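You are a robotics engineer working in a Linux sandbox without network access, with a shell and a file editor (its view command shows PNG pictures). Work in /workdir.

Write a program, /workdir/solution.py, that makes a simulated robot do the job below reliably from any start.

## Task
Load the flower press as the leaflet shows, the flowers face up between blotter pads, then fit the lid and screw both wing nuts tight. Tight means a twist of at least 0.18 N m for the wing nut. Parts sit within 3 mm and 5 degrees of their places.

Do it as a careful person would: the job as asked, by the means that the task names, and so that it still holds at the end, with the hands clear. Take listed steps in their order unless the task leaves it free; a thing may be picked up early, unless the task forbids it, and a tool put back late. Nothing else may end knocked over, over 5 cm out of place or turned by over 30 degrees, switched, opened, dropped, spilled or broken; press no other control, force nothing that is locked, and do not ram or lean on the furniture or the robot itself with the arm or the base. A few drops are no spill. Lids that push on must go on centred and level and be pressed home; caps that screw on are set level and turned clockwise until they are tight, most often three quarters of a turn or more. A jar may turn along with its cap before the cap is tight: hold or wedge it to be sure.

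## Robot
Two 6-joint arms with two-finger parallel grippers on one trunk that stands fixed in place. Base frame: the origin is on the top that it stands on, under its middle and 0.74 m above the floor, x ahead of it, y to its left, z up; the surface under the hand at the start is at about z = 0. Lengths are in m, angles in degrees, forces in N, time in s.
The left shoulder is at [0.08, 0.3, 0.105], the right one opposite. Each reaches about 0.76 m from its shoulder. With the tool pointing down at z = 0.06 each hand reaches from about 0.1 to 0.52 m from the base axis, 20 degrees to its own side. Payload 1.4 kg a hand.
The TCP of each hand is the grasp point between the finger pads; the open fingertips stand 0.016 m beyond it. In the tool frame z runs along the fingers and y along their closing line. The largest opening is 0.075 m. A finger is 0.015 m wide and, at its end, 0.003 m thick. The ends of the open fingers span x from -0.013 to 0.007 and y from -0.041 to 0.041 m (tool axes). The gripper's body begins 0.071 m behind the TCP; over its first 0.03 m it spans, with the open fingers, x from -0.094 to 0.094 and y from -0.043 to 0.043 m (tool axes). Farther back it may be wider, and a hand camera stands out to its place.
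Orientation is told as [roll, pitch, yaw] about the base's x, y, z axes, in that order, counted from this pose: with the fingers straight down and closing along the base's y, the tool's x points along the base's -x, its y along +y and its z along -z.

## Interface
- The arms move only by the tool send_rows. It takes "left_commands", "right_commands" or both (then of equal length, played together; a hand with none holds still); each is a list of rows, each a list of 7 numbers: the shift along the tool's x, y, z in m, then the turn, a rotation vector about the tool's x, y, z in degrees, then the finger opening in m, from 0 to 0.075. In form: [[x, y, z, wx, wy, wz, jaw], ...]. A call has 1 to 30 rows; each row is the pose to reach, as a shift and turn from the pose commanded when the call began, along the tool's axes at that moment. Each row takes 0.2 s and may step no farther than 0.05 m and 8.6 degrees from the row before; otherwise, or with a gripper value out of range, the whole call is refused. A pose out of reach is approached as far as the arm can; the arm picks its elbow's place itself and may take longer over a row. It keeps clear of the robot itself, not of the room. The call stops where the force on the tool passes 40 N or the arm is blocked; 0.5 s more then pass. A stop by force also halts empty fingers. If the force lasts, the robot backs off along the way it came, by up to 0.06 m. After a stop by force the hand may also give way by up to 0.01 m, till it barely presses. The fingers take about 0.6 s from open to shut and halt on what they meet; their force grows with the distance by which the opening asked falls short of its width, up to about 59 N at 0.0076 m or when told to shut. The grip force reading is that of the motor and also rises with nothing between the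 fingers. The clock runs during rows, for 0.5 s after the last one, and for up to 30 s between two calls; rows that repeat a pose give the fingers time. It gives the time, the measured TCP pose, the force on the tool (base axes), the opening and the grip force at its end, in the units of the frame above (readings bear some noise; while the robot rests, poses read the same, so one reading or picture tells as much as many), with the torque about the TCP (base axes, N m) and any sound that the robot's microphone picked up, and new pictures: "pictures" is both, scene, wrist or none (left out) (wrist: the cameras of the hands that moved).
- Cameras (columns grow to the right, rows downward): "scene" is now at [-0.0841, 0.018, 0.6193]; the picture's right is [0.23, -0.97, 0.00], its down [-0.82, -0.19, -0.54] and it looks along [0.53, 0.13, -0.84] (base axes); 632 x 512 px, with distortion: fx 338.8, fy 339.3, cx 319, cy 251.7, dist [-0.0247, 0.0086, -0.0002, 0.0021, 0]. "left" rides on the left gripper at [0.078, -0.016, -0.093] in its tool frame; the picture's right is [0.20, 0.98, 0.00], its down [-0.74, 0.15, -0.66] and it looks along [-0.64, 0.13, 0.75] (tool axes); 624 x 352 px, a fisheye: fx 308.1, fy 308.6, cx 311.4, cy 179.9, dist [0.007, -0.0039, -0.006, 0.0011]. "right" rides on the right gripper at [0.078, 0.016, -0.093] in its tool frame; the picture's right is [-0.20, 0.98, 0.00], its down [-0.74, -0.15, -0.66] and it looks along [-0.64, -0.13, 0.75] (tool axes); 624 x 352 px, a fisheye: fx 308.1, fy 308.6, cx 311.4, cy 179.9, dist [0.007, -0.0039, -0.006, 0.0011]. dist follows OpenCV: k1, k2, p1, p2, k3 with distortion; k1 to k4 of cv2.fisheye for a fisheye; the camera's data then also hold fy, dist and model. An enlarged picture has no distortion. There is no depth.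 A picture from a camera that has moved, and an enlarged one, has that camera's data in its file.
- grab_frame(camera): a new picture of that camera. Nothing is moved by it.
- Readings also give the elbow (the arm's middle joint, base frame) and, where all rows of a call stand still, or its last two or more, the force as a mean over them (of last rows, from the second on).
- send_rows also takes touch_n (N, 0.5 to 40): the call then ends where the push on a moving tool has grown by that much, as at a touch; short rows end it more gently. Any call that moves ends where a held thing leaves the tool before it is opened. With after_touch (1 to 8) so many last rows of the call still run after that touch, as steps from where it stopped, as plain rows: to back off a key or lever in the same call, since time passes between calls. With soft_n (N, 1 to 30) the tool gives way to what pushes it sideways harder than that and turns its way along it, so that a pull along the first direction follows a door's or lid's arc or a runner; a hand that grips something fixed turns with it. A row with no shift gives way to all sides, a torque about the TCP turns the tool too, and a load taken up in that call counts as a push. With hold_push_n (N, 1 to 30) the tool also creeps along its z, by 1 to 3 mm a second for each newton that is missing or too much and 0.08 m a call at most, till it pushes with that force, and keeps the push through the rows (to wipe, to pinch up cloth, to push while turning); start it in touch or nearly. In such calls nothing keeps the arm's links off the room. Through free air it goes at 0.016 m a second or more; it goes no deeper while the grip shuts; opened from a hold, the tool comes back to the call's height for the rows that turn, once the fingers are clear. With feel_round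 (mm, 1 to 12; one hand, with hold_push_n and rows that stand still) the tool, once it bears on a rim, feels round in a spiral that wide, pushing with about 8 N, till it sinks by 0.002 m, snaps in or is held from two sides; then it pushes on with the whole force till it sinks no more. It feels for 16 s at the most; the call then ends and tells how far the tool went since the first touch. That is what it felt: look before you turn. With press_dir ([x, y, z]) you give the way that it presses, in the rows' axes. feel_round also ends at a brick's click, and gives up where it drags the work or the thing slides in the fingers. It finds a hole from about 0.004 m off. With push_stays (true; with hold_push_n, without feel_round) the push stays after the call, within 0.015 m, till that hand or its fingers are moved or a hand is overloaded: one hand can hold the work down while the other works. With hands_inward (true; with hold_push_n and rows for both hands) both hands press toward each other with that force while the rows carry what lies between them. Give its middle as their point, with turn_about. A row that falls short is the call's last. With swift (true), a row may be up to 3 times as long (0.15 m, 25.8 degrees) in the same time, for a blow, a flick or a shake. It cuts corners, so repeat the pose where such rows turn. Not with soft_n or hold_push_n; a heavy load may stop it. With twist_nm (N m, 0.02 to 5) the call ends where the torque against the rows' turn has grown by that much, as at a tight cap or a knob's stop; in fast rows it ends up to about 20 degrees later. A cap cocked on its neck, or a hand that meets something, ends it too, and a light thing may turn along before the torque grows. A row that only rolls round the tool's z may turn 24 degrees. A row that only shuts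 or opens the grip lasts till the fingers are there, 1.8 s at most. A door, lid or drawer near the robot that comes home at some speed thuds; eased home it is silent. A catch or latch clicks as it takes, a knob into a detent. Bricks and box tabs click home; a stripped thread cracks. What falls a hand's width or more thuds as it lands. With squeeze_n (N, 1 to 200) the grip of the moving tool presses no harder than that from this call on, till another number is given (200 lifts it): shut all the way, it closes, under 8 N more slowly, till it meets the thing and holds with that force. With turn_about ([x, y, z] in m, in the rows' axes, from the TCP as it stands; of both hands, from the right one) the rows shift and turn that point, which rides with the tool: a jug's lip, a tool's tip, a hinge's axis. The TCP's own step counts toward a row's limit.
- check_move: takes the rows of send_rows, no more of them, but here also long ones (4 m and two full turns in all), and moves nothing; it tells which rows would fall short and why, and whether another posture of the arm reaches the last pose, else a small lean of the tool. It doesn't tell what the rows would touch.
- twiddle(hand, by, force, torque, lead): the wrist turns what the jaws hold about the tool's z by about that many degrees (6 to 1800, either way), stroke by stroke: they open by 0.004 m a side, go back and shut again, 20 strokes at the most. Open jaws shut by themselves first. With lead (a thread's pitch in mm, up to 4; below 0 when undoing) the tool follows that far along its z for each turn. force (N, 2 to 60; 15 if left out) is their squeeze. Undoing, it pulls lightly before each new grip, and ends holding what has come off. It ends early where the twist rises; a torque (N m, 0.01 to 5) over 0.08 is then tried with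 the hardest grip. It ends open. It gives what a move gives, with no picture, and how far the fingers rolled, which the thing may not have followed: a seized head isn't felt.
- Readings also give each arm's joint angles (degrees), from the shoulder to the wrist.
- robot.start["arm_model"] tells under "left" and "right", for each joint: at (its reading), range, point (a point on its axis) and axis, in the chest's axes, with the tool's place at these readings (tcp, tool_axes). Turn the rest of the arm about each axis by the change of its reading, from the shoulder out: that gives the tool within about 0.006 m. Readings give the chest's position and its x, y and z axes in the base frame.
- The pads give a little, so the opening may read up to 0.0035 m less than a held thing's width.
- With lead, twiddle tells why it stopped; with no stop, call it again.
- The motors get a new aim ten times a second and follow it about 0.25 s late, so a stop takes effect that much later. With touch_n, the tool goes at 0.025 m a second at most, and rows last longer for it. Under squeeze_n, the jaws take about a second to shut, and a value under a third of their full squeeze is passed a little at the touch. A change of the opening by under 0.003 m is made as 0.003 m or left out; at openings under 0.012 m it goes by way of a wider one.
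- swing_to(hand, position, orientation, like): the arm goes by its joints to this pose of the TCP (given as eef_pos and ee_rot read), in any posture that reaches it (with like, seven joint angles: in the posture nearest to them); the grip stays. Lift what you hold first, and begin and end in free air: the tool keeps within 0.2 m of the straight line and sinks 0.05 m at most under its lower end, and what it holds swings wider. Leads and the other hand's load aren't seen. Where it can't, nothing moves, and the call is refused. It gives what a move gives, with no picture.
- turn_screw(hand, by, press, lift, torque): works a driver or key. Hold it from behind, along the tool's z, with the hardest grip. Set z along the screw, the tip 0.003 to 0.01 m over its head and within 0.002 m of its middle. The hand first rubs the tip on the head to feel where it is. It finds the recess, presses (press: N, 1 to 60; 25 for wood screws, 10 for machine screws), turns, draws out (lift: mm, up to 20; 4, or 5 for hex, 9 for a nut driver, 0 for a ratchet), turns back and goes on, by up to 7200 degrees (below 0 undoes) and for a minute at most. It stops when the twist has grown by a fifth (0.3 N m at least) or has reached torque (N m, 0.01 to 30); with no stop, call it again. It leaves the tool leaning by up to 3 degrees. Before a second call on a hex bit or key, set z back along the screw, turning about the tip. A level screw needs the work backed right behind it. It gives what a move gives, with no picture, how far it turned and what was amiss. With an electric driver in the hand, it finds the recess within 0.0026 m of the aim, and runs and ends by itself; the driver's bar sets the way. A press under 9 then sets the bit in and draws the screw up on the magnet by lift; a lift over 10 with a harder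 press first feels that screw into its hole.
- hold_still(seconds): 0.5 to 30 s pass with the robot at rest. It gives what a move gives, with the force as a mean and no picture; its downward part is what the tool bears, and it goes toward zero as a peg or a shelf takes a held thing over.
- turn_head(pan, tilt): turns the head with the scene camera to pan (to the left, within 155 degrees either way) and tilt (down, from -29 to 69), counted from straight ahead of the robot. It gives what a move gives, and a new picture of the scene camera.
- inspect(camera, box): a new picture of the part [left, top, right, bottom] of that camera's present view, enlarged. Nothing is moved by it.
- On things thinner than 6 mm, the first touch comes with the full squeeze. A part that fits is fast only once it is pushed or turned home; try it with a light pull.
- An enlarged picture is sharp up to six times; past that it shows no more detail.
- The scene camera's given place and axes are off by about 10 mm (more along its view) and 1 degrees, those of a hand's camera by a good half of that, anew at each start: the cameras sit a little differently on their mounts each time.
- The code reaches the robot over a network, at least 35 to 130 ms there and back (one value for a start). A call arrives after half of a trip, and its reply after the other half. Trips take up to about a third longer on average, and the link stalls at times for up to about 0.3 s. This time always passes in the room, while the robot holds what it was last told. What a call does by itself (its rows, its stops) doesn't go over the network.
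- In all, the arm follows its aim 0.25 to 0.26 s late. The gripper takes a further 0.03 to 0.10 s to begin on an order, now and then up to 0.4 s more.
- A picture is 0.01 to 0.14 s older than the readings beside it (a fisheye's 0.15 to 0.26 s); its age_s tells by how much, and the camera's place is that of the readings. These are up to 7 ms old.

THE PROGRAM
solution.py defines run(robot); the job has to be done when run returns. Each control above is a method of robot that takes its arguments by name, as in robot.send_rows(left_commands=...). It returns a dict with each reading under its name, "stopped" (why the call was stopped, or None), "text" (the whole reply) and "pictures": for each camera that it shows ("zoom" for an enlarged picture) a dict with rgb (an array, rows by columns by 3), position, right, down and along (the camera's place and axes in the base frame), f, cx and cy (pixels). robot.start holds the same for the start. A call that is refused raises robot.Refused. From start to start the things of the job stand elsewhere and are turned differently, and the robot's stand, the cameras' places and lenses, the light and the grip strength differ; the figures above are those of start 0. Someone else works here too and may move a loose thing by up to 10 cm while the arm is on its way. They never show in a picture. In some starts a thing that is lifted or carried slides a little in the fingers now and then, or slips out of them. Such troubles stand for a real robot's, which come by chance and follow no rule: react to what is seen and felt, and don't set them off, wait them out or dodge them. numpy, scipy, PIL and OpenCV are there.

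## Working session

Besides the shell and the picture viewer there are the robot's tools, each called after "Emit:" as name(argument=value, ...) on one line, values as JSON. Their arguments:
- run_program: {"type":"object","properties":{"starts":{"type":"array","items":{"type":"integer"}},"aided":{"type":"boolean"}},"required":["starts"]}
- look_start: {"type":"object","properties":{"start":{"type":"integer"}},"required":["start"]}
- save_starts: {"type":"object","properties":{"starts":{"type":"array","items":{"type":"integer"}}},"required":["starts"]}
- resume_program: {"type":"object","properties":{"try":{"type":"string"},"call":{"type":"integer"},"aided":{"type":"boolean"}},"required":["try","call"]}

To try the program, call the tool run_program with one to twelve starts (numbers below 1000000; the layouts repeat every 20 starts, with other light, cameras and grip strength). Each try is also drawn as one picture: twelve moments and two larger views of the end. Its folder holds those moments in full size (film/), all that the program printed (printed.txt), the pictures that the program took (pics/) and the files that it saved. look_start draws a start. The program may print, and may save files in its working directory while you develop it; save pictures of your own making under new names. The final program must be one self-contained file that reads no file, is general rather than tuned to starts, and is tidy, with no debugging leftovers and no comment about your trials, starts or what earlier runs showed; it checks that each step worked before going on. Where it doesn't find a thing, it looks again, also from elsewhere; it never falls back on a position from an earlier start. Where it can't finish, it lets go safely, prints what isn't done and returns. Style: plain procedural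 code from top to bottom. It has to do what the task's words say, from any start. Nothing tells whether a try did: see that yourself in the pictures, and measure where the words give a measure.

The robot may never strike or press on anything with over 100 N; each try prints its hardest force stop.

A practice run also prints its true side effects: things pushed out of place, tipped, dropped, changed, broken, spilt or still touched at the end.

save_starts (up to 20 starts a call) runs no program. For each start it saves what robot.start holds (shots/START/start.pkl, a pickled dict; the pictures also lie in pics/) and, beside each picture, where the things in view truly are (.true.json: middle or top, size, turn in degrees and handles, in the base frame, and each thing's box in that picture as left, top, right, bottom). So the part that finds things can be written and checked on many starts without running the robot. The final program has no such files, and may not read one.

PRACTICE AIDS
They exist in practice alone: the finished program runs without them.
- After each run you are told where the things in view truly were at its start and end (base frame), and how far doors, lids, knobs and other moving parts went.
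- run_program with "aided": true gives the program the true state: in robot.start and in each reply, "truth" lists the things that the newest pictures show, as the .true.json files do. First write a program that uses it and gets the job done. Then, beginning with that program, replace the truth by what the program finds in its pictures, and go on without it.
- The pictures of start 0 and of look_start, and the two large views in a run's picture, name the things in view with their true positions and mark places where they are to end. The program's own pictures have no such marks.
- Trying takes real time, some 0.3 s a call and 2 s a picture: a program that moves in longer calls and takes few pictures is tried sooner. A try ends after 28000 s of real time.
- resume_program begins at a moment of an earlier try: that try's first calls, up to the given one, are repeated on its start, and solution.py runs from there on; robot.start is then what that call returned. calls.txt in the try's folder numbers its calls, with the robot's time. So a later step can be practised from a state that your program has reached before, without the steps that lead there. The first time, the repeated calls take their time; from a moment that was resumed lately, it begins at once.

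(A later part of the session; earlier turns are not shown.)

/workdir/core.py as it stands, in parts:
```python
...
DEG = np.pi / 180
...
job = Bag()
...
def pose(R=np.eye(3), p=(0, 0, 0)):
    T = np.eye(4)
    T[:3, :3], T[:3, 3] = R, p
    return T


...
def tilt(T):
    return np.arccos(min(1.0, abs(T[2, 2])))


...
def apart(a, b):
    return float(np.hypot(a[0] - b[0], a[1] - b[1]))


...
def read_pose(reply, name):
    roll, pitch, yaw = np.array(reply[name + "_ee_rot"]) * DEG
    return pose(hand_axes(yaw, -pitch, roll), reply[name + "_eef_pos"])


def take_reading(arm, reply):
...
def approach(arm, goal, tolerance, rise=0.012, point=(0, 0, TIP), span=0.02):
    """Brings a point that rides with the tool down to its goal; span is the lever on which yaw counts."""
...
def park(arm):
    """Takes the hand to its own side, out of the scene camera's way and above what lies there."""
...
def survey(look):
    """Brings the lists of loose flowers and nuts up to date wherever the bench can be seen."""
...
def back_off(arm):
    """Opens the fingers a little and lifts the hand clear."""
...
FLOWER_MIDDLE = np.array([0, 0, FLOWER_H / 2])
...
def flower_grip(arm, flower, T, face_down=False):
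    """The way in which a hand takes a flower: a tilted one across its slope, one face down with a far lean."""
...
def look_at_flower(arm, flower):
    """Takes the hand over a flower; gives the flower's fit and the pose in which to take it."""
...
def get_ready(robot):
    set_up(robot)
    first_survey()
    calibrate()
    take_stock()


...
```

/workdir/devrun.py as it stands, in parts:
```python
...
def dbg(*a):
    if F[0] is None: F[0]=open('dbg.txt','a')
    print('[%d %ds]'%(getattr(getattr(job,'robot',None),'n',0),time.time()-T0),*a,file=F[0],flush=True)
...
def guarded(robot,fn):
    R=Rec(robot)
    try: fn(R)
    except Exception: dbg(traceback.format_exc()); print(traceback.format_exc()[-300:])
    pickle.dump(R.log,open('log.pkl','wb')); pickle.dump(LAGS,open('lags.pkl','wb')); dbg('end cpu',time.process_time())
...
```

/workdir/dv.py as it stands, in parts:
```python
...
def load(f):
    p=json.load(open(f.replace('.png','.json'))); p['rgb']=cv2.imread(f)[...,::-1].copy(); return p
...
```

```bash
cd /workdir; for s in 6 7; do grep FLOWER runs/030_start$s/dbg.txt | cut -c1-80; python3 - <<E
import pickle
D=pickle.load(open('runs/030_start$s/pinch.pkl','rb'))
for sq,seq in D:
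    if sq<3: print(sq,'%.1f'%seq[0][0],' '.join('%.1f(%.1f)'%(w*1000,f) for t,w,f in seq))
E
done; diff runs/030_start6/solution.py runs/030_start7/solution.py
```

```text
[45 127s] FLOWER yellow [ 0.3005 -0.1266  0.0125] 1 right
[233 403s] FLOWER purple [ 0.2791 -0.0573  0.0125] 3 left
[419 703s] FLOWER pink [0.2233 0.0236 0.0125] 5 left
1 2.2 35.0(1.4) 35.0(0.8) 35.0(1.0) 35.0(1.2) 35.0(0.7)
1 2.2 35.3(0.4) 35.3(0.0) 35.3(0.7) 35.3(0.7) 35.3(0.5)
1 2.2 35.3(0.5) 35.3(1.0) 35.3(0.5) 35.3(0.6) 35.3(0.5)
1 2.9 32.5(2.2) 32.5(1.7) 32.5(1.4) 32.5(2.0) 32.5(2.2)
1 2.1 35.0(0.2) 35.0(1.2) 35.0(1.0) 35.0(0.8) 35.0(0.2)
1 2.2 35.0(0.5) 35.0(0.4) 35.0(0.9) 35.0(0.0) 35.0(0.7)
1 2.2 35.3(0.4) 35.3(0.7) 35.0(0.4) 35.3(0.4) 35.0(0.6)
1 2.6 32.5(2.3) 32.5(2.1) 32.5(2.3) 32.5(2.2) 32.5(2.5)
1 2.1 36.7(0.5) 31.8(2.9) 31.8(2.9) 31.8(2.5) 31.8(2.6)
1 2.1 35.0(1.0) 35.0(0.5) 35.0(0.9) 35.0(0.3) 35.3(0.9)
1 2.7 32.9(2.4) 32.5(2.1) 32.5(2.2) 32.5(2.8) 32.5(2.3)
1 2.2 34.7(0.3) 35.0(0.5) 35.0(0.6) 35.0(0.6) 35.0(0.8)
1 2.1 35.0(0.7) 35.0(0.3) 35.0(0.9) 35.0(0.8) 35.0(0.7)
1 2.2 35.0(1.1) 35.0(0.6) 35.0(0.5) 35.0(1.2) 35.0(1.4)
1 2.1 36.4(0.7) 36.4(0.3) 32.5(1.7) 32.5(2.2) 32.5(2.7)
1 2.1 34.7(0.8) 34.7(0.7) 34.7(0.7) 34.7(0.6) 34.7(0.6)
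1 2.1 35.0(0.5) 35.0(0.3) 35.0(0.9) 35.0(0.6) 35.0(1.5)
1 2.2 35.0(0.5) 35.0(0.7) 35.0(0.5) 35.0(0.7) 35.0(0.8)
1 2.2 35.3(1.0) 35.3(0.9) 35.3(0.7) 35.3(0.5) 35.3(0.4)
1 2.1 35.3(1.0) 35.3(0.4) 35.3(0.6) 35.3(0.1) 35.3(0.3)
1 2.3 35.3(0.7) 35.3(0.8) 35.3(0.7) 35.3(0.9) 35.3(0.4)
1 2.7 33.3(5.5) 32.5(2.0) 32.5(2.3) 32.5(2.0) 32.5(2.4)
1 2.1 36.0(1.2) 36.0(0.9) 36.0(0.6) 36.0(0.7) 36.0(0.4)
1 2.0 36.0(0.4) 35.3(0.6) 35.0(0.3) 35.0(0.7) 35.0(0.3)
1 2.2 35.3(0.7) 35.3(0.6) 35.3(0.9) 35.3(0.9) 35.3(0.7)
1 2.1 35.3(0.5) 35.3(0.5) 35.3(1.2) 35.3(0.7) 35.3(0.8)
1 2.4 35.3(0.4) 35.3(0.7) 35.3(0.8) 35.3(1.3) 35.3(0.7)
1 2.1 34.7(0.7) 34.7(0.9) 34.7(1.0) 34.7(1.3) 34.7(0.9)
1 2.1 34.7(0.6) 35.0(0.8) 35.0(0.7) 35.0(0.3) 35.0(0.6)
1 2.2 35.0(1.1) 35.0(1.1) 35.0(0.9) 35.0(0.6) 35.0(0.4)
[50 263s] FLOWER yellow [0.1607 0.0015 0.0125] 1 left
[237 544s] FLOWER purple [ 0.3154 -0.047   0.0125] 3 left
[425 852s] FLOWER pink [ 0.2524 -0.0551  0.0125] 5 left
1 2.2 35.2(1.2) 35.2(1.0) 35.2(1.2) 35.2(1.1) 35.2(1.3)
1 2.1 35.4(1.0) 35.4(1.0) 35.4(1.5) 35.4(1.4) 35.4(0.9)
1 2.2 35.5(1.1) 35.5(0.7) 35.5(0.6) 35.5(0.7) 35.5(0.7)
1 2.1 35.9(0.6) 35.9(0.8) 35.9(1.3) 35.9(1.3) 35.9(0.8)
1 2.1 35.0(1.1) 35.0(1.0) 35.0(1.4) 35.0(0.9) 35.0(1.0)
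1 2.1 35.2(1.3) 35.2(1.5) 35.2(1.6) 35.2(0.6) 35.2(1.0)
1 2.2 35.4(0.5) 35.4(0.9) 35.4(1.1) 35.4(1.2) 35.4(1.0)
1 2.1 35.5(1.0) 35.5(0.9) 35.5(0.6) 35.5(0.6) 35.5(0.6)
1 2.0 35.7(0.9) 35.7(0.8) 35.7(0.9) 35.7(0.6) 35.7(0.5)
1 2.1 35.9(0.6) 35.9(0.6) 35.9(0.9) 35.9(1.0) 35.9(1.2)
1 2.2 35.0(0.8) 35.0(1.2) 35.0(0.5) 35.0(1.2) 35.0(1.0)
1 2.5 32.6(3.1) 32.6(2.5) 32.6(2.0) 32.6(2.5) 32.6(2.7)
1 2.0 35.9(0.8) 35.0(0.7) 35.0(1.2) 35.0(0.6) 35.0(0.4)
1 2.1 35.2(1.0) 35.2(0.9) 35.2(1.1) 35.2(1.0) 35.2(0.8)
1 2.1 33.0(2.6) 32.8(1.9) 32.8(1.7) 32.8(2.5) 32.8(1.8)
1 2.7 32.5(3.1) 32.5(2.6) 32.5(2.8) 32.5(2.7) 32.5(2.8)
1 2.2 35.5(0.6) 35.5(0.7) 35.5(0.4) 35.5(0.9) 35.5(1.0)
1 2.1 35.9(0.6) 35.9(0.0) 35.9(0.1) 35.9(0.1) 35.9(0.5)
1 2.9 30.6(2.4) 26.7(11.0) 27.5(5.1) 27.9(5.2) 28.1(4.9)
1 2.9 28.6(14.4) 27.5(5.3) 27.9(5.2) 28.1(4.7) 28.1(4.5)
1 2.3 33.2(0.6) 33.2(0.8) 33.2(0.7) 33.2(0.5) 33.2(0.7)
1 2.3 33.3(1.1) 33.3(0.7) 33.3(0.4) 33.3(0.5) 32.0(8.0)
1 2.4 32.5(1.0) 32.5(0.7) 32.5(0.8) 32.5(0.3) 32.5(0.7)
1 2.4 31.6(1.8) 31.8(1.0) 31.8(1.3) 31.8(1.7) 31.8(1.4)
1 2.4 32.0(1.4) 32.0(0.5) 32.0(1.0) 32.0(1.0) 32.0(1.1)
1 2.4 32.1(1.0) 32.1(1.0) 32.1(0.2) 32.1(1.3) 32.1(0.9)
1 2.4 32.5(1.1) 32.5(0.4) 32.5(1.1) 32.5(1.1) 32.5(1.3)
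1 2.4 32.5(0.7) 32.5(1.0) 32.5(0.8) 32.5(0.4) 32.5(1.1)
1 2.4 31.8(1.5) 31.8(1.8) 31.8(1.2) 31.8(1.7) 31.8(1.2)
1 2.6 32.0(1.6) 32.0(1.3) 32.0(1.1) 32.0(0.9) 32.0(1.1)
```

```bash
cd /workdir; python3 - <<'E'
import pickle,glob,numpy as np
for d in sorted(glob.glob('runs/031_*'))[:3]:
    try: D=pickle.load(open(d+'/pinch.pkl','rb'))
    except Exception as e: print(d,e); continue
    print('==',d); last=None
    for sq,colour,seq in D:
        if colour!=last: print('\n',colour,sq,end=': '); last=colour
        print('%.1f/%.0f(%.0f)>%.0f'%(seq[0][0],seq[0][1]*1000,seq[0][2],seq[1][1]*1000),end=' ')
    print()
E
```

```text
== runs/031_start10

 yellow 2.5: 2.0/33(2)>33 1.9/32(6)>31 1.9/32(6)>31 2.0/32(6)>32 2.0/32(4)>32 2.2/33(2)>33 2.0/32(4)>32 2.2/32(1)>29 2.7/29(5)>29 2.9/31(9)>26 2.2/30(2)>27 2.4/30(1)>30 2.9/27(9)>26 2.9/26(8)>26 3.1/25(1)>26 3.1/25(2)>26 2.9/26(7)>26 2.9/26(7)>26 2.9/26(8)>25 3.0/26(14)>25 2.4/28(11)>26 2.6/27(2)>27 2.3/27(7)>27 2.9/26(7)>24 2.3/26(5)>26 2.4/26(5)>26 2.4/27(9)>26 2.2/27(3)>27 2.4/27(6)>26 2.4/27(2)>28 2.4/27(9)>26 2.4/27(10)>26 2.2/27(9)>26 2.4/27(6)>26 2.5/27(2)>27 2.4/27(10)>26 2.4/27(11)>26 3.0/25(0)>25 2.3/27(12)>26 2.3/27(12)>26 2.5/27(2)>27 2.3/27(8)>26 2.4/26(5)>26 2.4/27(9)>26 2.6/27(1)>27 2.4/27(2)>27 2.4/26(9)>26 2.4/27(2)>27 2.4/26(5)>26 2.4/26(5)>26 2.4/27(2)>27 2.6/28(2)>25 2.5/27(2)>27 2.4/27(2)>27 2.4/26(9)>26 2.4/27(2)>27 2.4/26(5)>26 2.4/27(2)>27 2.8/27(2)>27 2.4/27(1)>27 
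 purple 3: 2.7/29(7)>29 2.9/32(2)>32 2.6/29(8)>27 2.1/30(14)>29 2.1/29(8)>29 2.2/30(5)>29 2.2/30(6)>29 2.2/30(10)>29 2.2/30(10)>29 2.2/30(11)>29 2.1/30(11)>29 2.1/30(12)>29 2.1/30(12)>29 2.1/30(4)>29 2.1/30(8)>29 2.2/30(8)>29 2.2/30(9)>29 2.2/30(9)>29 2.2/30(10)>29 2.2/30(10)>29 2.2/30(12)>29 2.2/30(12)>29 2.1/30(13)>29 2.1/30(13)>29 2.2/30(13)>29 2.2/29(9)>29 2.2/29(9)>29 2.2/30(5)>29 2.2/29(6)>29 2.2/29(6)>29 2.2/29(7)>29 2.2/30(11)>29 2.1/30(12)>29 2.1/30(12)>29 2.1/30(12)>29 2.1/30(13)>29 2.2/29(8)>29 2.2/29(9)>29 2.2/30(10)>29 2.2/30(11)>29 2.2/30(6)>29 2.6/29(4)>29 2.2/30(11)>29 2.1/30(12)>29 2.1/30(13)>29 2.1/30(13)>29 2.1/30(14)>29 2.1/30(13)>29 2.2/29(9)>29 2.2/29(10)>29 2.0/30(9)>29 2.2/29(6)>29 2.2/30(9)>29 2.2/30(10)>29 2.2/30(11)>29 2.1/30(12)>29 2.1/30(13)>29 2.1/30(13)>29 2.1/30(13)>29 2.2/30(14)>29 
 pink 3.5: 2.2/32(12)>27 2.0/30(8)>29 2.0/30(8)>29 2.0/31(3)>31 2.2/29(5)>29 2.2/29(6)>29 2.0/31(3)>31 2.0/31(9)>30 2.1/30(11)>29 2.1/29(7)>29 2.3/30(4)>30 2.1/29(7)>29 2.1/30(5)>30 2.2/29(8)>29 2.0/31(8)>30 2.2/30(9)>29 2.2/30(9)>29 2.2/30(10)>29 2.2/30(10)>29 2.2/30(10)>29 2.4/31(2)>31 2.1/30(11)>29 2.1/31(11)>29 2.5/29(4)>29 2.1/30(7)>29 3.5/28(13)>25 2.4/27(7)>26 2.4/27(7)>26 2.4/27(7)>26 2.5/27(7)>26 2.3/27(7)>26 2.3/28(2)>24 2.3/27(3)>27 2.5/27(3)>27 2.4/26(6)>26 2.4/26(6)>26 2.4/26(6)>26 2.4/26(6)>26 2.4/26(7)>26 2.4/26(6)>26 2.3/27(13)>25 2.3/26(7)>26 2.3/26(7)>26 2.5/26(8)>26 2.4/26(8)>26 2.4/26(5)>26 2.4/26(6)>26 2.4/27(10)>25 2.5/27(2)>25 2.4/26(6)>26 2.4/26(6)>26 2.4/26(6)>26 3.1/24(9)>25 3.0/24(10)>25 2.6/26(16)>22 3.1/23(10)>24 3.4/26(3)>26 3.1/23(9)>24 3.1/23(18)>24 3.1/23(10)>24 
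== runs/031_start13

 yellow 3.5: 2.0/32(3)>32 2.0/32(5)>31 2.0/33(2)>30 2.6/31(2)>31 2.2/31(11)>30 2.2/33(2)>30 2.0/33(2)>33 2.0/32(6)>31 2.2/30(5)>30 2.0/33(1)>30 2.2/31(8)>30 2.0/31(7)>30 2.2/32(12)>30 2.0/33(1)>30 2.0/32(5)>31 2.0/33(1)>30 2.2/31(8)>30 2.2/33(2)>33 2.0/32(5)>31 2.0/32(10)>30 2.2/32(10)>30 2.0/32(5)>31 2.0/31(10)>30 2.0/32(11)>30 2.0/33(2)>30 2.0/32(4)>31 2.0/31(8)>30 2.0/33(2)>30 1.8/33(2)>30 2.0/32(2)>29 2.0/33(1)>30 2.0/32(5)>31 2.2/31(4)>30 2.0/33(1)>30 2.0/32(4)>31 2.0/31(8)>30 2.0/33(1)>30 2.0/32(4)>31 2.2/31(5)>30 2.0/33(1)>30 2.0/32(4)>31 2.0/31(8)>30 2.2/32(9)>30 2.0/32(6)>31 2.0/33(2)>30 2.2/30(7)>30 2.0/32(2)>29 2.0/33(2)>30 2.2/30(7)>30 2.4/31(12)>29 2.0/32(12)>30 2.0/32(12)>30 2.2/31(6)>30 2.0/31(7)>30 2.0/33(2)>30 1.8/33(2)>30 2.2/30(5)>30 2.2/32(10)>29 2.0/31(9)>30 2.0/33(2)>30 
 purple 2.5: 2.2/33(10)>32 2.0/32(3)>32 2.0/32(3)>32 2.0/32(4)>32 2.0/32(5)>31 2.9/30(5)>30 2.0/32(5)>32 2.0/32(3)>32 2.1/32(4)>31 2.0/32(3)>32 2.0/32(4)>32 2.0/32(4)>32 2.0/32(4)>31 2.0/32(3)>32 1.8/34(7)>33 2.0/32(3)>32 2.0/31(3)>31 2.0/33(2)>33 2.0/32(4)>32 2.0/32(4)>31 2.0/32(3)>32 2.0/32(4)>32 2.0/33(8)>32 2.0/32(4)>32 2.0/32(4)>32 1.8/33(7)>32 2.0/32(3)>32 2.0/32(3)>32 2.0/32(4)>32 2.0/32(4)>31 2.0/34(2)>30 2.0/32(3)>32 2.0/32(3)>32 2.0/32(4)>31 2.0/32(3)>32 2.0/33(3)>33 2.0/33(11)>31 2.0/32(5)>32 2.0/32(6)>32 1.8/33(6)>32 2.0/32(3)>32 2.0/32(6)>32 2.0/32(4)>31 2.0/32(3)>32 1.8/33(6)>33 2.0/32(4)>31 2.0/32(4)>32 2.0/32(4)>32 2.0/32(4)>32 2.0/33(2)>33 2.0/33(2)>32 2.0/32(5)>31 2.0/32(4)>32 2.0/32(4)>32 2.0/32(5)>32 2.4/32(3)>32 2.0/32(3)>32 2.0/33(4)>32 2.0/32(4)>32 2.0/32(3)>32 
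 pink 3: 1.9/33(9)>32 2.0/32(5)>31 2.0/32(12)>30 2.0/32(5)>32 2.2/32(12)>30 2.0/32(6)>32 2.0/32(5)>31 2.0/33(2)>30 2.0/32(4)>31 2.0/32(10)>30 2.0/32(4)>32 2.0/32(4)>31 2.0/32(3)>32 2.0/32(4)>32 2.0/33(1)>30 2.0/32(4)>31 2.0/33(2)>30 2.0/32(4)>31 2.0/31(7)>30 2.0/32(4)>32 2.0/32(4)>31 2.4/32(2)>32 2.0/32(3)>32 2.0/33(1)>30 2.0/32(3)>31 2.0/32(3)>32 1.8/33(2)>33 2.0/32(4)>32 2.0/32(6)>31 2.0/33(2)>30 2.2/31(3)>31 2.0/32(5)>32 2.0/32(5)>31 2.0/32(5)>32 2.0/32(5)>31 2.0/33(2)>30 2.0/32(4)>31 2.4/32(2)>32 2.0/32(3)>31 2.0/33(1)>30 2.0/32(4)>31 2.0/33(2)>30 2.0/32(4)>31 2.2/32(6)>32 2.2/31(12)>30 2.0/32(3)>31 2.0/33(2)>30 2.0/32(4)>31 2.2/32(9)>30 2.0/31(4)>31 2.0/31(8)>30 2.2/32(2)>32 2.0/32(4)>31 2.2/31(9)>30 2.0/32(4)>32 2.3/31(9)>30 2.0/32(4)>31 2.0/33(2)>30 2.0/32(4)>31 2.0/32(9)>30 
== runs/031_start14

 yellow 3: 2.1/33(9)>32 2.0/32(4)>32 2.1/32(5)>32 2.2/31(7)>31 2.9/32(16)>31 2.1/33(2)>33 2.0/32(2)>33 2.0/32(6)>32 2.4/32(11)>27 2.2/30(7)>29 2.2/30(12)>29 2.0/31(9)>30 2.2/30(7)>30 2.3/30(10)>29 2.2/29(8)>29 2.3/30(5)>30 2.0/30(8)>29 2.2/30(13)>29 2.2/30(9)>29 2.2/30(12)>29 2.1/31(9)>30 2.2/29(8)>29 2.2/30(11)>29 2.2/30(8)>29 2.2/30(4)>30 2.2/30(10)>29 2.2/30(8)>29 2.2/30(12)>29 2.3/30(10)>29 2.0/30(6)>30 2.5/30(3)>30 2.2/30(9)>29 2.2/30(4)>30 2.0/30(9)>29 2.2/29(4)>29 2.4/30(3)>30 2.2/30(4)>30 2.3/30(10)>29 2.2/30(9)>29 2.2/30(8)>29 2.2/30(6)>30 2.2/31(10)>29 2.2/30(8)>29 2.2/30(11)>29 2.2/30(5)>30 2.2/30(5)>29 2.2/29(4)>29 3.0/28(7)>28 2.2/30(6)>29 2.0/31(8)>30 2.2/30(6)>30 2.5/31(9)>30 2.0/30(7)>30 2.3/30(10)>29 2.2/30(9)>29 2.2/30(4)>30 2.2/30(10)>29 2.2/30(12)>29 2.2/30(9)>29 2.2/30(12)>29 
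 purple 3.5: 2.0/32(7)>32 2.1/33(9)>32 2.3/32(14)>26 2.9/27(8)>27 2.4/28(9)>27 2.2/29(15)>27 3.0/26(8)>27 2.4/28(11)>27 2.6/28(10)>27 3.2/25(1)>26 3.1/26(10)>26 3.3/25(2)>26 2.4/27(4)>27 2.5/28(13)>26 2.2/28(9)>27 2.4/27(6)>27 2.4/27(11)>26 2.2/28(10)>27 2.4/28(13)>26 2.4/28(12)>26 2.7/27(11)>26 2.4/27(9)>26 2.2/28(3)>28 2.4/27(5)>27 2.4/28(13)>26 2.4/27(11)>26 2.4/27(10)>26 2.4/28(13)>26 2.4/28(12)>26 2.4/27(10)>26 2.2/28(4)>28 2.6/28(2)>25 2.6/28(2)>25 3.4/28(2)>28 2.4/28(14)>26 2.4/28(13)>26 2.4/28(11)>26 2.4/28(14)>26 2.4/28(2)>28 2.4/27(6)>27 2.4/28(8)>27 2.4/27(11)>26 2.4/27(5)>27 2.4/27(12)>26 2.4/27(10)>26 2.4/28(13)>26 2.4/28(12)>26 2.4/27(10)>26 2.8/27(11)>27 2.2/28(8)>27 2.4/27(5)>27 2.4/27(10)>26 2.2/28(9)>27 2.4/28(13)>26 2.4/28(11)>26 2.2/28(9)>27 2.4/27(5)>27 2.2/28(11)>27 2.4/27(9)>26 2.4/27(5)>27 
 pink 2.5: 2.0/33(10)>32 2.0/32(8)>32 2.0/32(8)>32 2.0/32(6)>32 2.0/32(10)>32 2.0/32(4)>32 2.0/32(5)>32 2.0/32(7)>32 2.2/32(3)>32 2.0/32(7)>32 2.2/32(5)>32 2.0/32(4)>32 2.0/33(9)>32 2.0/32(6)>32 2.0/33(9)>32 1.8/33(7)>32 2.0/32(4)>32 2.0/32(6)>32 2.0/32(8)>32 2.0/32(5)>32 2.0/33(9)>32 1.8/33(7)>32 2.4/32(3)>32 2.1/32(4)>32 2.0/32(6)>32 2.1/32(8)>32 2.0/32(7)>32 2.0/32(6)>32 2.0/32(5)>32 2.0/32(3)>32 2.0/33(10)>32 2.1/32(8)>32 2.0/32(8)>32 2.0/32(4)>32 2.0/32(5)>32 2.0/32(5)>32 2.0/32(7)>32 2.0/33(10)>32 2.0/32(5)>32 2.2/34(2)>34 2.0/33(10)>32 2.1/32(5)>32 2.2/34(2)>34 2.0/33(11)>32 2.0/32(8)>32 2.0/32(4)>32 2.0/32(5)>32 2.0/32(4)>32 2.0/32(7)>32 2.0/33(12)>32 2.1/32(4)>32 2.0/32(6)>32 2.3/34(2)>34 2.0/33(11)>32 2.0/32(4)>32 2.2/34(2)>34 2.0/32(10)>32 2.0/32(8)>32 2.0/34(13)>31 2.0/32(5)>32 
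```

```bash
cd /workdir; cat > tmp/w3.py <<'E'
import sys,glob,pickle,numpy as np,collections
sys.path.insert(0,'tmp')
S=collections.defaultdict(list)
for d in sorted(glob.glob('runs/0*')):
    if d[5:8] in ('030','031','032','033'): continue
    try: L=pickle.load(open(d+'/log.pkl','rb'))
    except Exception: continue
    cur={}; prev=None
    for e in L:
        try: n,name,kw,r=e
        except Exception: break
        if name!='send_rows': continue
        for arm in ('left','right'):
            rows=kw.get(arm+'_commands')
            if not rows: continue
            if kw.get('squeeze_n',99)<8 and rows[-1][6]==0 and arm not in cur and prev:
                cur[arm]=dict(d=d[5:],n=n,w=[],f=[],dt=r['time']-prev['time'],w0=prev[arm+'_width']*1000,rows=len(rows)); S[kw['squeeze_n']].append(cur[arm])
            if arm in cur:
                if rows[-1][6]>0: del cur[arm]
                else: cur[arm]['w'].append(r[arm+'_width']*1000); cur[arm]['f'].append(r[arm+'_grasp_force'])
        prev=r
for sq,H in S.items():
    H=[h for h in H if h['w'][0]>22 and len(h['w'])>1]
    m=np.array([min(w for w in h['w'] if w>22) for h in H])
    print('sq',sq,len(H),np.histogram(m,np.arange(22,40))[0], sorted(set(h['d'][:3] for h in H)))
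    for h,x in zip(H,m):
        if x<28.6: print('   ',h['d'],h['n'],'w0 %.1f dt %.1f'%(h['w0'],h['dt']),' '.join('%.1f(%.0f)'%x for x in list(zip(h['w'],h['f']))[:7]))
pickle.dump(dict(S),open('tmp/pinches.pkl','wb'))
E
python3 tmp/w3.py
```

```text
sq 3 544 [  0   1   0   3   2   5   3  40 129 252  99   7   1   1   0   1   0] ['012', '013', '015', '016', '024', '034', '035']
    016_start4 399 w0 52.6 dt 2.2 31.3(2) 27.4(6) 27.4(7) 27.4(7) 27.4(6) 27.4(6)
    024_start0 64 w0 54.0 dt 2.5 31.5(12) 24.3(8) 24.3(7) 23.9(7)
    024_start0 83 w0 54.3 dt 3.2 25.8(7) 25.8(8) 25.8(6) 25.8(6)
    024_start6 47 w0 53.9 dt 3.0 29.4(19) 28.3(6) 28.3(6) 28.3(6) 28.3(7)
    034_start7 206 w0 53.7 dt 2.0 33.3(2) 27.9(6) 27.9(6)
    034_start7 243 w0 52.9 dt 2.7 27.9(13) 27.0(6) 27.0(7) 27.0(6) 27.0(7)
    034_start7 257 w0 54.1 dt 2.9 27.5(19) 26.9(7) 26.9(7) 26.9(6)
    035_start21 302 w0 53.6 dt 2.4 30.0(9) 25.2(7) 25.2(7)
    035_start22 189 w0 54.0 dt 3.3 27.7(16) 27.0(7) 27.0(7) 27.0(7)
    035_start22 255 w0 54.0 dt 2.0 32.4(1) 27.7(7) 27.7(6) 27.7(7)
    035_start27 223 w0 54.1 dt 2.2 32.3(5) 28.2(6) 28.2(7) 28.2(6) 28.2(6) 28.2(6)
    035_start28 360 w0 53.9 dt 2.2 32.5(9) 25.9(7) 25.9(7) 25.9(7) 25.9(7)
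    035_start32 249 w0 53.6 dt 2.7 29.0(13) 26.2(7) 26.2(6) 26.2(6) 26.2(7) 26.2(6)
    035_start34 213 w0 54.1 dt 2.3 32.0(4) 28.2(8) 28.2(7) 28.2(7) 28.2(7)
sq 2 193 [ 0  0  0  1  0  2  3 14 35 54 50 19  9  6  0  0  0] ['029']
    029_start0 137 w0 52.8 dt 3.0 27.7(3) 25.8(6) 25.8(7) 25.8(6) 25.8(7) 25.8(6) 25.8(7)
    029_start2 117 w0 53.6 dt 2.8 30.0(0) 28.1(6) 28.1(6) 28.1(6) 28.1(5) 28.1(5) 28.1(5)
    029_start2 139 w0 54.0 dt 2.3 28.1(0) 0.0(20)
    029_start6 310 w0 53.9 dt 2.6 30.4(16) 27.3(6) 27.3(6) 27.3(6) 27.3(6)
    029_start7 129 w0 52.7 dt 2.7 30.4(11) 28.2(6) 28.2(6) 28.2(6) 28.2(6) 28.2(6)
    029_start7 334 w0 54.1 dt 3.2 28.4(15) 27.5(5) 27.5(6) 27.5(6)
```

```bash
cd /workdir; python3 - <<'E'
import pickle,glob,numpy as np
for d,idx in (('runs/032_start10',((0,6,12),(1,3,9),(4,6,12),(5,4,10))),('runs/032_start15',((1,9,15),(2,17,22),(4,9,15)))):
    D=pickle.load(open(d+'/pinch.pkl','rb'))
    for k,a,b in idx:
        kind,p,jaw,sq,out=D[k]; print(d,kind,jaw,sq)
        for o in out[a:b]: print('   ',' | '.join('%.1f %.1f(%.1f)%s'%(t,w*1000,f,' STOP'*s) for t,w,f,s in o))
E
grep '!!' runs/032_start10/dbg.txt | cut -c1-250 | head -8
```

```text
runs/032_start10 yellow 0.0335 200
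    1.1 33.0(2.0) STOP | 2.9 33.0(2.2)
    1.1 32.5(2.8) STOP | 2.9 32.5(2.8)
    1.1 32.8(2.5) STOP | 2.9 33.3(0.3)
    1.2 33.3(0.5) | 3.0 33.3(0.7)
    1.2 33.6(0.5) | 2.9 33.6(0.5)
    1.2 33.6(1.0) | 2.9 33.6(0.6)
runs/032_start10 purple 0.032 200
    1.1 31.4(4.3) STOP | 2.8 31.4(4.2)
    1.0 31.4(4.9) STOP | 2.8 31.4(4.4)
    1.0 31.6(2.1) STOP | 2.8 31.9(0.2)
    1.2 31.9(0.4) | 3.0 31.9(0.9)
    1.2 32.2(0.1) | 3.0 32.2(0.8)
    2.0 32.2(0.9) | 3.8 32.2(0.2)
runs/032_start10 pink 0.032 200
    1.0 30.8(4.1) STOP | 2.8 31.1(4.0)
    1.2 32.5(3.2) | 3.0 32.5(3.0)
    1.0 31.9(1.6) STOP | 2.8 31.9(0.0)
    1.1 31.9(1.0) | 2.9 31.9(0.3)
    1.1 32.2(0.3) | 2.9 32.2(0.6)
    1.2 32.2(0.2) | 3.0 32.2(0.2)
runs/032_start10 yellow 0.033 9
    2.3 31.4(3.3) STOP | 4.1 31.4(3.6)
    2.2 32.5(2.2) STOP | 4.0 32.5(2.3)
    2.2 31.4(2.9) STOP | 3.9 31.4(3.7)
    2.2 32.8(0.2) STOP | 4.0 32.8(0.1)
    2.6 31.9(1.1) | 4.4 31.9(0.9)
    2.6 32.2(0.3) | 4.4 32.2(0.3)
runs/032_start15 purple 0.032 200
    1.0 29.9(4.1) STOP | 2.8 31.7(2.8)
    0.9 30.7(4.0) STOP | 2.7 30.7(4.2)
    1.0 29.6(5.6) STOP | 2.7 31.7(0.0)
    1.2 31.7(0.3) | 3.0 31.7(0.8)
    1.2 32.0(0.7) | 3.0 32.0(0.7)
    1.1 32.0(0.7) | 2.9 32.0(0.8)
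runs/032_start15 pink 0.033 9
    2.3 31.5(3.6) STOP | 4.1 31.5(3.4)
    2.2 31.2(3.3) STOP | 4.0 31.5(3.9)
    2.2 30.9(6.9) STOP | 4.0 33.3(0.4)
    2.2 32.5(0.9) | 4.0 32.5(1.3)
    2.2 32.5(0.8) | 4.0 32.5(0.1)
runs/032_start15 yellow 0.032 200
    1.2 32.0(3.4) STOP | 3.0 32.0(3.0)
    0.9 30.9(4.7) STOP | 2.7 30.9(4.9)
    1.9 32.0(1.6) | 3.7 32.5(0.1)
    1.9 33.0(0.0) | 3.7 32.2(0.4)
    1.2 32.2(0.9) | 3.0 32.2(0.6)
    5.8 32.5(0.1) | 7.6 32.5(0.0)
[49 123s] !! call 49 send_rows stopped in row 2 (right hand): the held thing left the tool; the commanded pose is now the measured one []
[52 128s] !! call 52 send_rows stopped in row 2 (right hand): the held thing left the tool; the commanded pose is now the measured one []
[55 132s] !! call 55 send_rows stopped in row 2 (right hand): the held thing left the tool; the commanded pose is now the measured one []
[58 136s] !! call 58 send_rows stopped in row 2 (right hand): the held thing left the tool; the commanded pose is now the measured one []
[61 140s] !! call 61 send_rows stopped in row 2 (right hand): the held thing left the tool; the commanded pose is now the measured one []
[67 149s] !! call 67 send_rows stopped in row 2 (right hand): the held thing left the tool; the commanded pose is now the measured one []
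[70 153s] !! call 70 send_rows stopped in row 2 (right hand): the held thing left the tool; the commanded pose is now the measured one []
[73 157s] !! call 73 send_rows stopped in row 2 (right hand): the held thing left the tool; the commanded pose is now the measured one []
```

```bash
cd /workdir; cp solution.py tmp/solution_035.py
cat > solution.py <<'E'
import sys; sys.path.insert(0,'/workdir')
from devrun import *
def one(j,n=1): return [[0.]*6+[j]]*n
PROT={0:('steps200',[(one(.038),200),(one(.035),200),(one(.032),200)]),
      10:('one200',[(one(.032),200)]),
      14:('steps5',[(one(.038),5),(one(.035),5),(one(.032),5)]),
      15:('to35',[(one(.035),200)]),
      7:('shut1',[(one(0.),1)]),
      8:('ramp200',[(one(.038,3)+one(.035,3)+one(.032,3),200)])}
def main(R):
    name,steps=PROT[int(os.getcwd().split('start')[-1])]
    core.get_ready(R)
    data=[]; survey(scene_view); total=0; t00=time.time()
    F=sorted((t for t in job.things if t.kind!='nut'),key=lambda t:apart(t.p,(0.3,-0.08)))[:8]
    for k,f in enumerate(F):
        if time.time()-t00>1300: break
        try:
            g=[flower_grip(arm,f,pose(p=f.p-FLOWER_MIDDLE)) for arm in job.arms]
            arm=min(filter(None,g),key=lambda g:g.cost).arm; a=arm.name
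            park(job.right if arm is job.left else job.left)
            fit,grip=look_at_flower(arm,f); approach(arm,grip,0.0014,0.014)
            dbg('FLOWER',f.kind,f.p,name,a,'tilt %.0f'%(tilt(fit.T)/DEG)); out=[]; weak=0
            job.robot.send_rows(**{a+'_commands':one(.044,2)},squeeze_n=200)
            for rep in range(70):
                seq=[job.robot.send_rows(**{a+'_commands':one(.041)})]
                for rows,sq in steps: seq.append(job.robot.send_rows(**{a+'_commands':rows},squeeze_n=sq))
                jaw=rows[-1][6]
                seq.append(job.robot.send_rows(**{a+'_commands':[[0,0,-0.0005,0,0,0,jaw],[0.]*6+[jaw]]}))
                out.append([(r['time'],r[a+'_width'],r[a+'_grasp_force'],bool(r['stopped'])) for r in seq])
                w,fo=out[-1][-1][1:3]
                weak=weak+1 if fo<0.5*(0.0365-w)*1000*0.55 else 0
                if weak>=3 or time.time()-t00>1300: break
            take_reading(arm,job.robot.send_rows(**{a+'_commands':one(.054)},squeeze_n=200)); arm.jaw=.054
            data.append((name,f.kind,f.p,out)); arm.in_step=False; arm.command=read_pose(arm.reply,a)
            pickle.dump(data,open('pinch.pkl','wb'))
            back_off(arm)
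        except (Mishap,Trouble) as e: dbg('FAIL',e); [back_off(x) for x in job.arms]
    for arm in job.arms: park(arm)
def run(robot): guarded(robot,main)
E
```

```text
(no output)
```

Emit:
run_program(starts=[0,10,14,15,7,8], aided=true)

```text
start 0: the program ran to its end; ended at 689 s after 445 calls; force stops 0; side effects: press chrysanthemum0 broken; press chrysanthemum2 broken; press aster0 broken; press aster2 broken; press daisy0 broken; press daisy1 broken; picture: runs/036_start0/film.png
truly, at the start (base frame, m): press base middle [0.327, 0.12, 0.052], turned -90.0 degrees; blotter pad middle [0.191, 0.36, 0.019], turned -90.0 degrees; yellow chrysanthemum head middle [0.218, -0.026, 0.013], turned 138.0 degrees; yellow chrysanthemum head middle [0.493, -0.238, 0.008], turned -89.0 degrees; yellow chrysanthemum head middle [0.149, 0.006, 0.011], turned -134.0 degrees; blotter pad middle [0.275, 0.36, 0.019], turned -90.0 degrees; purple aster head middle [0.377, -0.24, 0.009], turned 158.0 degrees; purple aster head middle [0.335, -0.025, 0.013], turned -74.0 degrees; purple aster head middle [0.478, -0.151, 0.013], turned -167.0 degrees; blotter pad middle [0.359, 0.36, 0.019], turned -90.0 degrees; pink daisy head middle [0.385, -0.174, 0.013], turned -83.0 degrees; pink daisy head middle [0.322, -0.117, 0.013], turned 149.0 degrees; pink daisy head middle [0.418, -0.074, 0.013], turned 89.0 degrees; blotter pad middle [0.443, 0.36, 0.019], turned -90.0 degrees; press lid middle [0.439, 0.12, 0.014], turned -90.0 degrees; wing nut middle [0.219, 0.153, 0.017], turned -133.0 degrees
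truly, at the end (base frame, m): press base middle [0.324, 0.128, 0.052], turned -91.0 degrees; blotter pad middle [0.191, 0.36, 0.019], turned -90.0 degrees; yellow chrysanthemum head middle [0.217, -0.026, 0.013], turned 132.0 degrees; yellow chrysanthemum head middle [0.493, -0.239, 0.008], turned -89.0 degrees; yellow chrysanthemum head middle [0.14, 0.005, 0.009], turned -125.0 degrees; blotter pad middle [0.275, 0.36, 0.019], turned -90.0 degrees; purple aster head middle [0.376, -0.241, 0.009], turned 166.0 degrees; purple aster head middle [0.421, -0.017, 0.013], turned -73.0 degrees; purple aster head middle [0.479, -0.153, 0.013], turned -175.0 degrees; blotter pad middle [0.359, 0.36, 0.019], turned -90.0 degrees; pink daisy head middle [0.385, -0.173, 0.013], turned -83.0 degrees; pink daisy head middle [0.324, -0.115, 0.013], turned 141.0 degrees; pink daisy head middle [0.418, -0.074, 0.013], turned 78.0 degrees; blotter pad middle [0.443, 0.36, 0.019], turned -90.0 degrees; press lid middle [0.439, 0.12, 0.014], turned -90.0 degrees; wing nut middle [0.219, 0.153, 0.017], turned -133.0 degrees

start 10: the program ran to its end; ended at 713 s after 506 calls; force stops 0; side effects: press chrysanthemum0 broken; press chrysanthemum1 broken; press chrysanthemum2 broken; press aster0 broken; press aster1 broken; press daisy0 broken; picture: runs/036_start10/film.png
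truly, at the start (base frame, m): press base middle [0.327, 0.12, 0.052], turned -90.0 degrees; blotter pad middle [0.191, 0.36, 0.019], turned -90.0 degrees; yellow chrysanthemum head middle [0.184, 0.008, 0.013], turned 10.0 degrees; yellow chrysanthemum head middle [0.319, -0.218, 0.013], turned -19.0 degrees; yellow chrysanthemum head middle [0.322, -0.122, 0.013], turned -89.0 degrees; blotter pad middle [0.275, 0.36, 0.019], turned -90.0 degrees; purple aster head middle [0.209, -0.126, 0.013], turned -105.0 degrees; purple aster head middle [0.351, -0.026, 0.013], turned 96.0 degrees; purple aster head middle [0.487, -0.215, 0.011], turned -129.0 degrees; blotter pad middle [0.359, 0.36, 0.019], turned -90.0 degrees; pink daisy head middle [0.418, -0.178, 0.013], turned 129.0 degrees; pink daisy head middle [0.216, -0.052, 0.013], turned 103.0 degrees; pink daisy head middle [0.434, -0.076, 0.013], turned -77.0 degrees; blotter pad middle [0.443, 0.36, 0.019], turned -90.0 degrees; press lid middle [0.439, 0.12, 0.014], turned -90.0 degrees; wing nut middle [0.217, 0.17, 0.017], turned -110.0 degrees
truly, at the end (base frame, m): press base middle [0.327, 0.12, 0.052], turned -90.0 degrees; blotter pad middle [0.191, 0.36, 0.019], turned -90.0 degrees; yellow chrysanthemum head middle [0.184, 0.008, 0.013], turned 9.0 degrees; yellow chrysanthemum head middle [0.317, -0.219, 0.013], turned -26.0 degrees; yellow chrysanthemum head middle [0.32, -0.123, 0.013], turned -100.0 degrees; blotter pad middle [0.275, 0.36, 0.019], turned -90.0 degrees; purple aster head middle [0.206, -0.127, 0.013], turned -115.0 degrees; purple aster head middle [0.352, -0.026, 0.013], turned 96.0 degrees; purple aster head middle [0.487, -0.215, 0.011], turned -129.0 degrees; blotter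 pad middle [0.359, 0.36, 0.019], turned -90.0 degrees; pink daisy head middle [0.417, -0.179, 0.013], turned 125.0 degrees; pink daisy head middle [0.216, -0.052, 0.013], turned 99.0 degrees; pink daisy head middle [0.431, -0.079, 0.013], turned -73.0 degrees; blotter pad middle [0.443, 0.36, 0.019], turned -90.0 degrees; press lid middle [0.439, 0.12, 0.014], turned -90.0 degrees; wing nut middle [0.217, 0.17, 0.017], turned -110.0 degrees

start 14: the program ran to its end; ended at 460 s after 264 calls; force stops 0; side effects: press chrysanthemum0 broken; press chrysanthemum1 broken; press chrysanthemum2 broken; press aster1 broken; press daisy0 broken; press daisy1 broken; picture: runs/036_start14/film.png
truly, at the start (base frame, m): press base middle [0.327, 0.12, 0.052], turned -90.0 degrees; blotter pad middle [0.191, 0.36, 0.019], turned -90.0 degrees; yellow chrysanthemum head middle [0.232, -0.041, 0.013], turned -180.0 degrees; yellow chrysanthemum head middle [0.344, -0.216, 0.013], turned 115.0 degrees; yellow chrysanthemum head middle [0.473, -0.147, 0.013], turned 6.0 degrees; blotter pad middle [0.275, 0.36, 0.019], turned -90.0 degrees; purple aster head middle [0.217, -0.092, 0.013], turned -1.0 degrees; purple aster head middle [0.309, -0.026, 0.013], turned 169.0 degrees; purple aster head middle [0.47, -0.229, 0.013], turned 130.0 degrees; blotter pad middle [0.359, 0.36, 0.019], turned -90.0 degrees; pink daisy head middle [0.216, -0.174, 0.013], turned 96.0 degrees; pink daisy head middle [0.394, -0.139, 0.013], turned 25.0 degrees; pink daisy head middle [0.43, -0.043, 0.013], turned 22.0 degrees; blotter pad middle [0.443, 0.36, 0.019], turned -90.0 degrees; press lid middle [0.439, 0.12, 0.014], turned -90.0 degrees; wing nut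 middle [0.217, 0.17, 0.017], turned -110.0 degrees
truly, at the end (base frame, m): press base middle [0.327, 0.12, 0.052], turned -90.0 degrees; blotter pad middle [0.191, 0.36, 0.019], turned -90.0 degrees; yellow chrysanthemum head middle [0.232, -0.039, 0.013], turned -174.0 degrees; yellow chrysanthemum head middle [0.344, -0.216, 0.013], turned 120.0 degrees; yellow chrysanthemum head middle [0.476, -0.149, 0.013], turned -4.0 degrees; blotter pad middle [0.275, 0.36, 0.019], turned -90.0 degrees; purple aster head middle [0.27, -0.158, 0.013], turned 1.0 degrees; purple aster head middle [0.309, -0.026, 0.013], turned 176.0 degrees; purple aster head middle [0.47, -0.229, 0.013], turned 130.0 degrees; blotter pad middle [0.359, 0.36, 0.019], turned -90.0 degrees; pink daisy head middle [0.216, -0.174, 0.013], turned 83.0 degrees; pink daisy head middle [0.394, -0.138, 0.013], turned 12.0 degrees; pink daisy head middle [0.431, -0.045, 0.013], turned 30.0 degrees; blotter pad middle [0.443, 0.36, 0.019], turned -90.0 degrees; press lid middle [0.439, 0.12, 0.014], turned -90.0 degrees; wing nut middle [0.217, 0.17, 0.017], turned -110.0 degrees

start 15: the program ran to its end; ended at 699 s after 499 calls; force stops 0; side effects: none; picture: runs/036_start15/film.png
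truly, at the start (base frame, m): press base middle [0.327, 0.12, 0.052], turned -90.0 degrees; blotter pad middle [0.191, 0.36, 0.019], turned -90.0 degrees; yellow chrysanthemum head middle [0.171, -0.012, 0.013], turned -117.0 degrees; yellow chrysanthemum head middle [0.372, -0.198, 0.013], turned -67.0 degrees; yellow chrysanthemum head middle [0.407, -0.121, 0.013], turned -86.0 degrees; blotter pad middle [0.275, 0.36, 0.019], turned -90.0 degrees; purple aster head middle [0.237, -0.113, 0.013], turned -39.0 degrees; purple aster head middle [0.318, -0.098, 0.013], turned 44.0 degrees; purple aster head middle [0.464, -0.235, 0.011], turned 26.0 degrees; blotter pad middle [0.359, 0.36, 0.019], turned -90.0 degrees; pink daisy head middle [0.207, -0.184, 0.013], turned 26.0 degrees; pink daisy head middle [0.492, -0.157, 0.009], turned 26.0 degrees; pink daisy head middle [0.402, -0.049, 0.013], turned -164.0 degrees; blotter pad middle [0.443, 0.36, 0.019], turned -90.0 degrees; press lid middle [0.439, 0.12, 0.014], turned -90.0 degrees; wing nut middle [0.202, 0.179, 0.017], turned -12.0 degrees
truly, at the end (base frame, m): press base middle [0.327, 0.12, 0.052], turned -90.0 degrees; blotter pad middle [0.191, 0.36, 0.019], turned -90.0 degrees; yellow chrysanthemum head middle [0.171, -0.011, 0.013], turned -115.0 degrees; yellow chrysanthemum head middle [0.373, -0.196, 0.013], turned -59.0 degrees; yellow chrysanthemum head middle [0.407, -0.121, 0.013], turned -80.0 degrees; blotter pad middle [0.275, 0.36, 0.019], turned -90.0 degrees; purple aster head middle [0.238, -0.115, 0.013], turned -42.0 degrees; purple aster head middle [0.318, -0.098, 0.013], turned 44.0 degrees; purple aster head middle [0.464, -0.236, 0.01], turned 26.0 degrees; blotter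 pad middle [0.359, 0.36, 0.019], turned -90.0 degrees; pink daisy head middle [0.207, -0.183, 0.013], turned 28.0 degrees; pink daisy head middle [0.498, -0.155, 0.007], turned 15.0 degrees; pink daisy head middle [0.401, -0.048, 0.013], turned -159.0 degrees; blotter pad middle [0.443, 0.36, 0.019], turned -90.0 degrees; press lid middle [0.439, 0.12, 0.014], turned -90.0 degrees; wing nut middle [0.202, 0.179, 0.017], turned -12.0 degrees

start 7: the program ran to its end; ended at 1257 s after 1052 calls; force stops 0; side effects: press chrysanthemum1 broken; press daisy2 broken; picture: runs/036_start7/film.png
truly, at the start (base frame, m): press base middle [0.335, 0.102, 0.052], turned -91.0 degrees; blotter pad middle [0.191, 0.36, 0.019], turned -90.0 degrees; yellow chrysanthemum head middle [0.163, 0.003, 0.013], turned 13.0 degrees; yellow chrysanthemum head middle [0.293, -0.242, 0.009], turned -174.0 degrees; yellow chrysanthemum head middle [0.457, -0.132, 0.013], turned 89.0 degrees; blotter pad middle [0.275, 0.36, 0.019], turned -90.0 degrees; purple aster head middle [0.358, -0.241, 0.009], turned 91.0 degrees; purple aster head middle [0.317, -0.045, 0.013], turned 8.0 degrees; purple aster head middle [0.473, -0.189, 0.013], turned 156.0 degrees; blotter pad middle [0.359, 0.36, 0.019], turned -90.0 degrees; pink daisy head middle [0.255, -0.053, 0.013], turned -22.0 degrees; pink daisy head middle [0.289, -0.118, 0.013], turned -136.0 degrees; pink daisy head middle [0.448, -0.058, 0.013], turned -28.0 degrees; blotter pad middle [0.443, 0.36, 0.019], turned -90.0 degrees; press lid middle [0.439, 0.12, 0.014], turned -90.0 degrees; wing nut middle [0.204, 0.154, 0.017], turned 84.0 degrees
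truly, at the end (base frame, m): press base middle [0.335, 0.102, 0.052], turned -91.0 degrees; blotter pad middle [0.191, 0.36, 0.019], turned -90.0 degrees; yellow chrysanthemum head middle [0.163, 0.003, 0.013], turned 13.0 degrees; yellow chrysanthemum head middle [0.294, -0.245, 0.008], turned -169.0 degrees; yellow chrysanthemum head middle [0.459, -0.132, 0.013], turned 90.0 degrees; blotter pad middle [0.275, 0.36, 0.019], turned -90.0 degrees; purple aster head middle [0.358, -0.241, 0.009], turned 91.0 degrees; purple aster head middle [0.341, -0.11, 0.013], turned 10.0 degrees; purple aster head middle [0.473, -0.189, 0.013], turned 156.0 degrees; blotter pad middle [0.359, 0.36, 0.019], turned -90.0 degrees; pink daisy head middle [0.255, -0.056, 0.013], turned -36.0 degrees; pink daisy head middle [0.293, -0.119, 0.013], turned -127.0 degrees; pink daisy head middle [0.45, -0.056, 0.013], turned -17.0 degrees; blotter pad middle [0.443, 0.36, 0.019], turned -90.0 degrees; press lid middle [0.439, 0.12, 0.014], turned -90.0 degrees; wing nut middle [0.204, 0.154, 0.017], turned 84.0 degrees

start 8: the program ran to its end; ended at 719 s after 402 calls; force stops 0; side effects: press chrysanthemum0 broken; press chrysanthemum2 broken; press aster0 broken; press aster1 broken; press aster2 broken; press daisy0 broken; picture: runs/036_start8/film.png
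truly, at the start (base frame, m): press base middle [0.327, 0.12, 0.052], turned -90.0 degrees; blotter pad middle [0.191, 0.36, 0.019], turned -90.0 degrees; yellow chrysanthemum head middle [0.257, -0.024, 0.013], turned -18.0 degrees; yellow chrysanthemum head middle [0.491, -0.204, 0.009], turned -90.0 degrees; yellow chrysanthemum head middle [0.407, -0.121, 0.013], turned -86.0 degrees; blotter pad middle [0.275, 0.36, 0.019], turned -90.0 degrees; purple aster head middle [0.478, -0.141, 0.013], turned -85.0 degrees; purple aster head middle [0.317, -0.045, 0.013], turned 8.0 degrees; purple aster head middle [0.403, -0.241, 0.009], turned 8.0 degrees; blotter pad middle [0.359, 0.36, 0.019], turned -90.0 degrees; pink daisy head middle [0.375, -0.183, 0.013], turned -76.0 degrees; pink daisy head middle [0.322, -0.117, 0.013], turned 149.0 degrees; pink daisy head middle [0.402, -0.049, 0.013], turned -164.0 degrees; blotter pad middle [0.443, 0.36, 0.019], turned -90.0 degrees; press lid middle [0.439, 0.12, 0.014], turned -90.0 degrees; wing nut middle [0.217, 0.17, 0.017], turned -110.0 degrees
truly, at the end (base frame, m): press base middle [0.327, 0.12, 0.052], turned -90.0 degrees; blotter pad middle [0.191, 0.36, 0.019], turned -90.0 degrees; yellow chrysanthemum head middle [0.259, -0.025, 0.013], turned -6.0 degrees; yellow chrysanthemum head middle [0.491, -0.204, 0.009], turned -90.0 degrees; yellow chrysanthemum head middle [0.408, -0.121, 0.013], turned -78.0 degrees; blotter pad middle [0.275, 0.36, 0.019], turned -90.0 degrees; purple aster head middle [0.477, -0.14, 0.013], turned -94.0 degrees; purple aster head middle [0.313, -0.044, 0.013], turned -3.0 degrees; purple aster head middle [0.402, -0.242, 0.009], turned 9.0 degrees; blotter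 pad middle [0.359, 0.36, 0.019], turned -90.0 degrees; pink daisy head middle [0.375, -0.184, 0.013], turned -82.0 degrees; pink daisy head middle [0.322, -0.117, 0.013], turned 139.0 degrees; pink daisy head middle [0.405, -0.048, 0.013], turned -176.0 degrees; blotter pad middle [0.443, 0.36, 0.019], turned -90.0 degrees; press lid middle [0.439, 0.12, 0.014], turned -90.0 degrees; wing nut middle [0.217, 0.17, 0.017], turned -110.0 degrees
```

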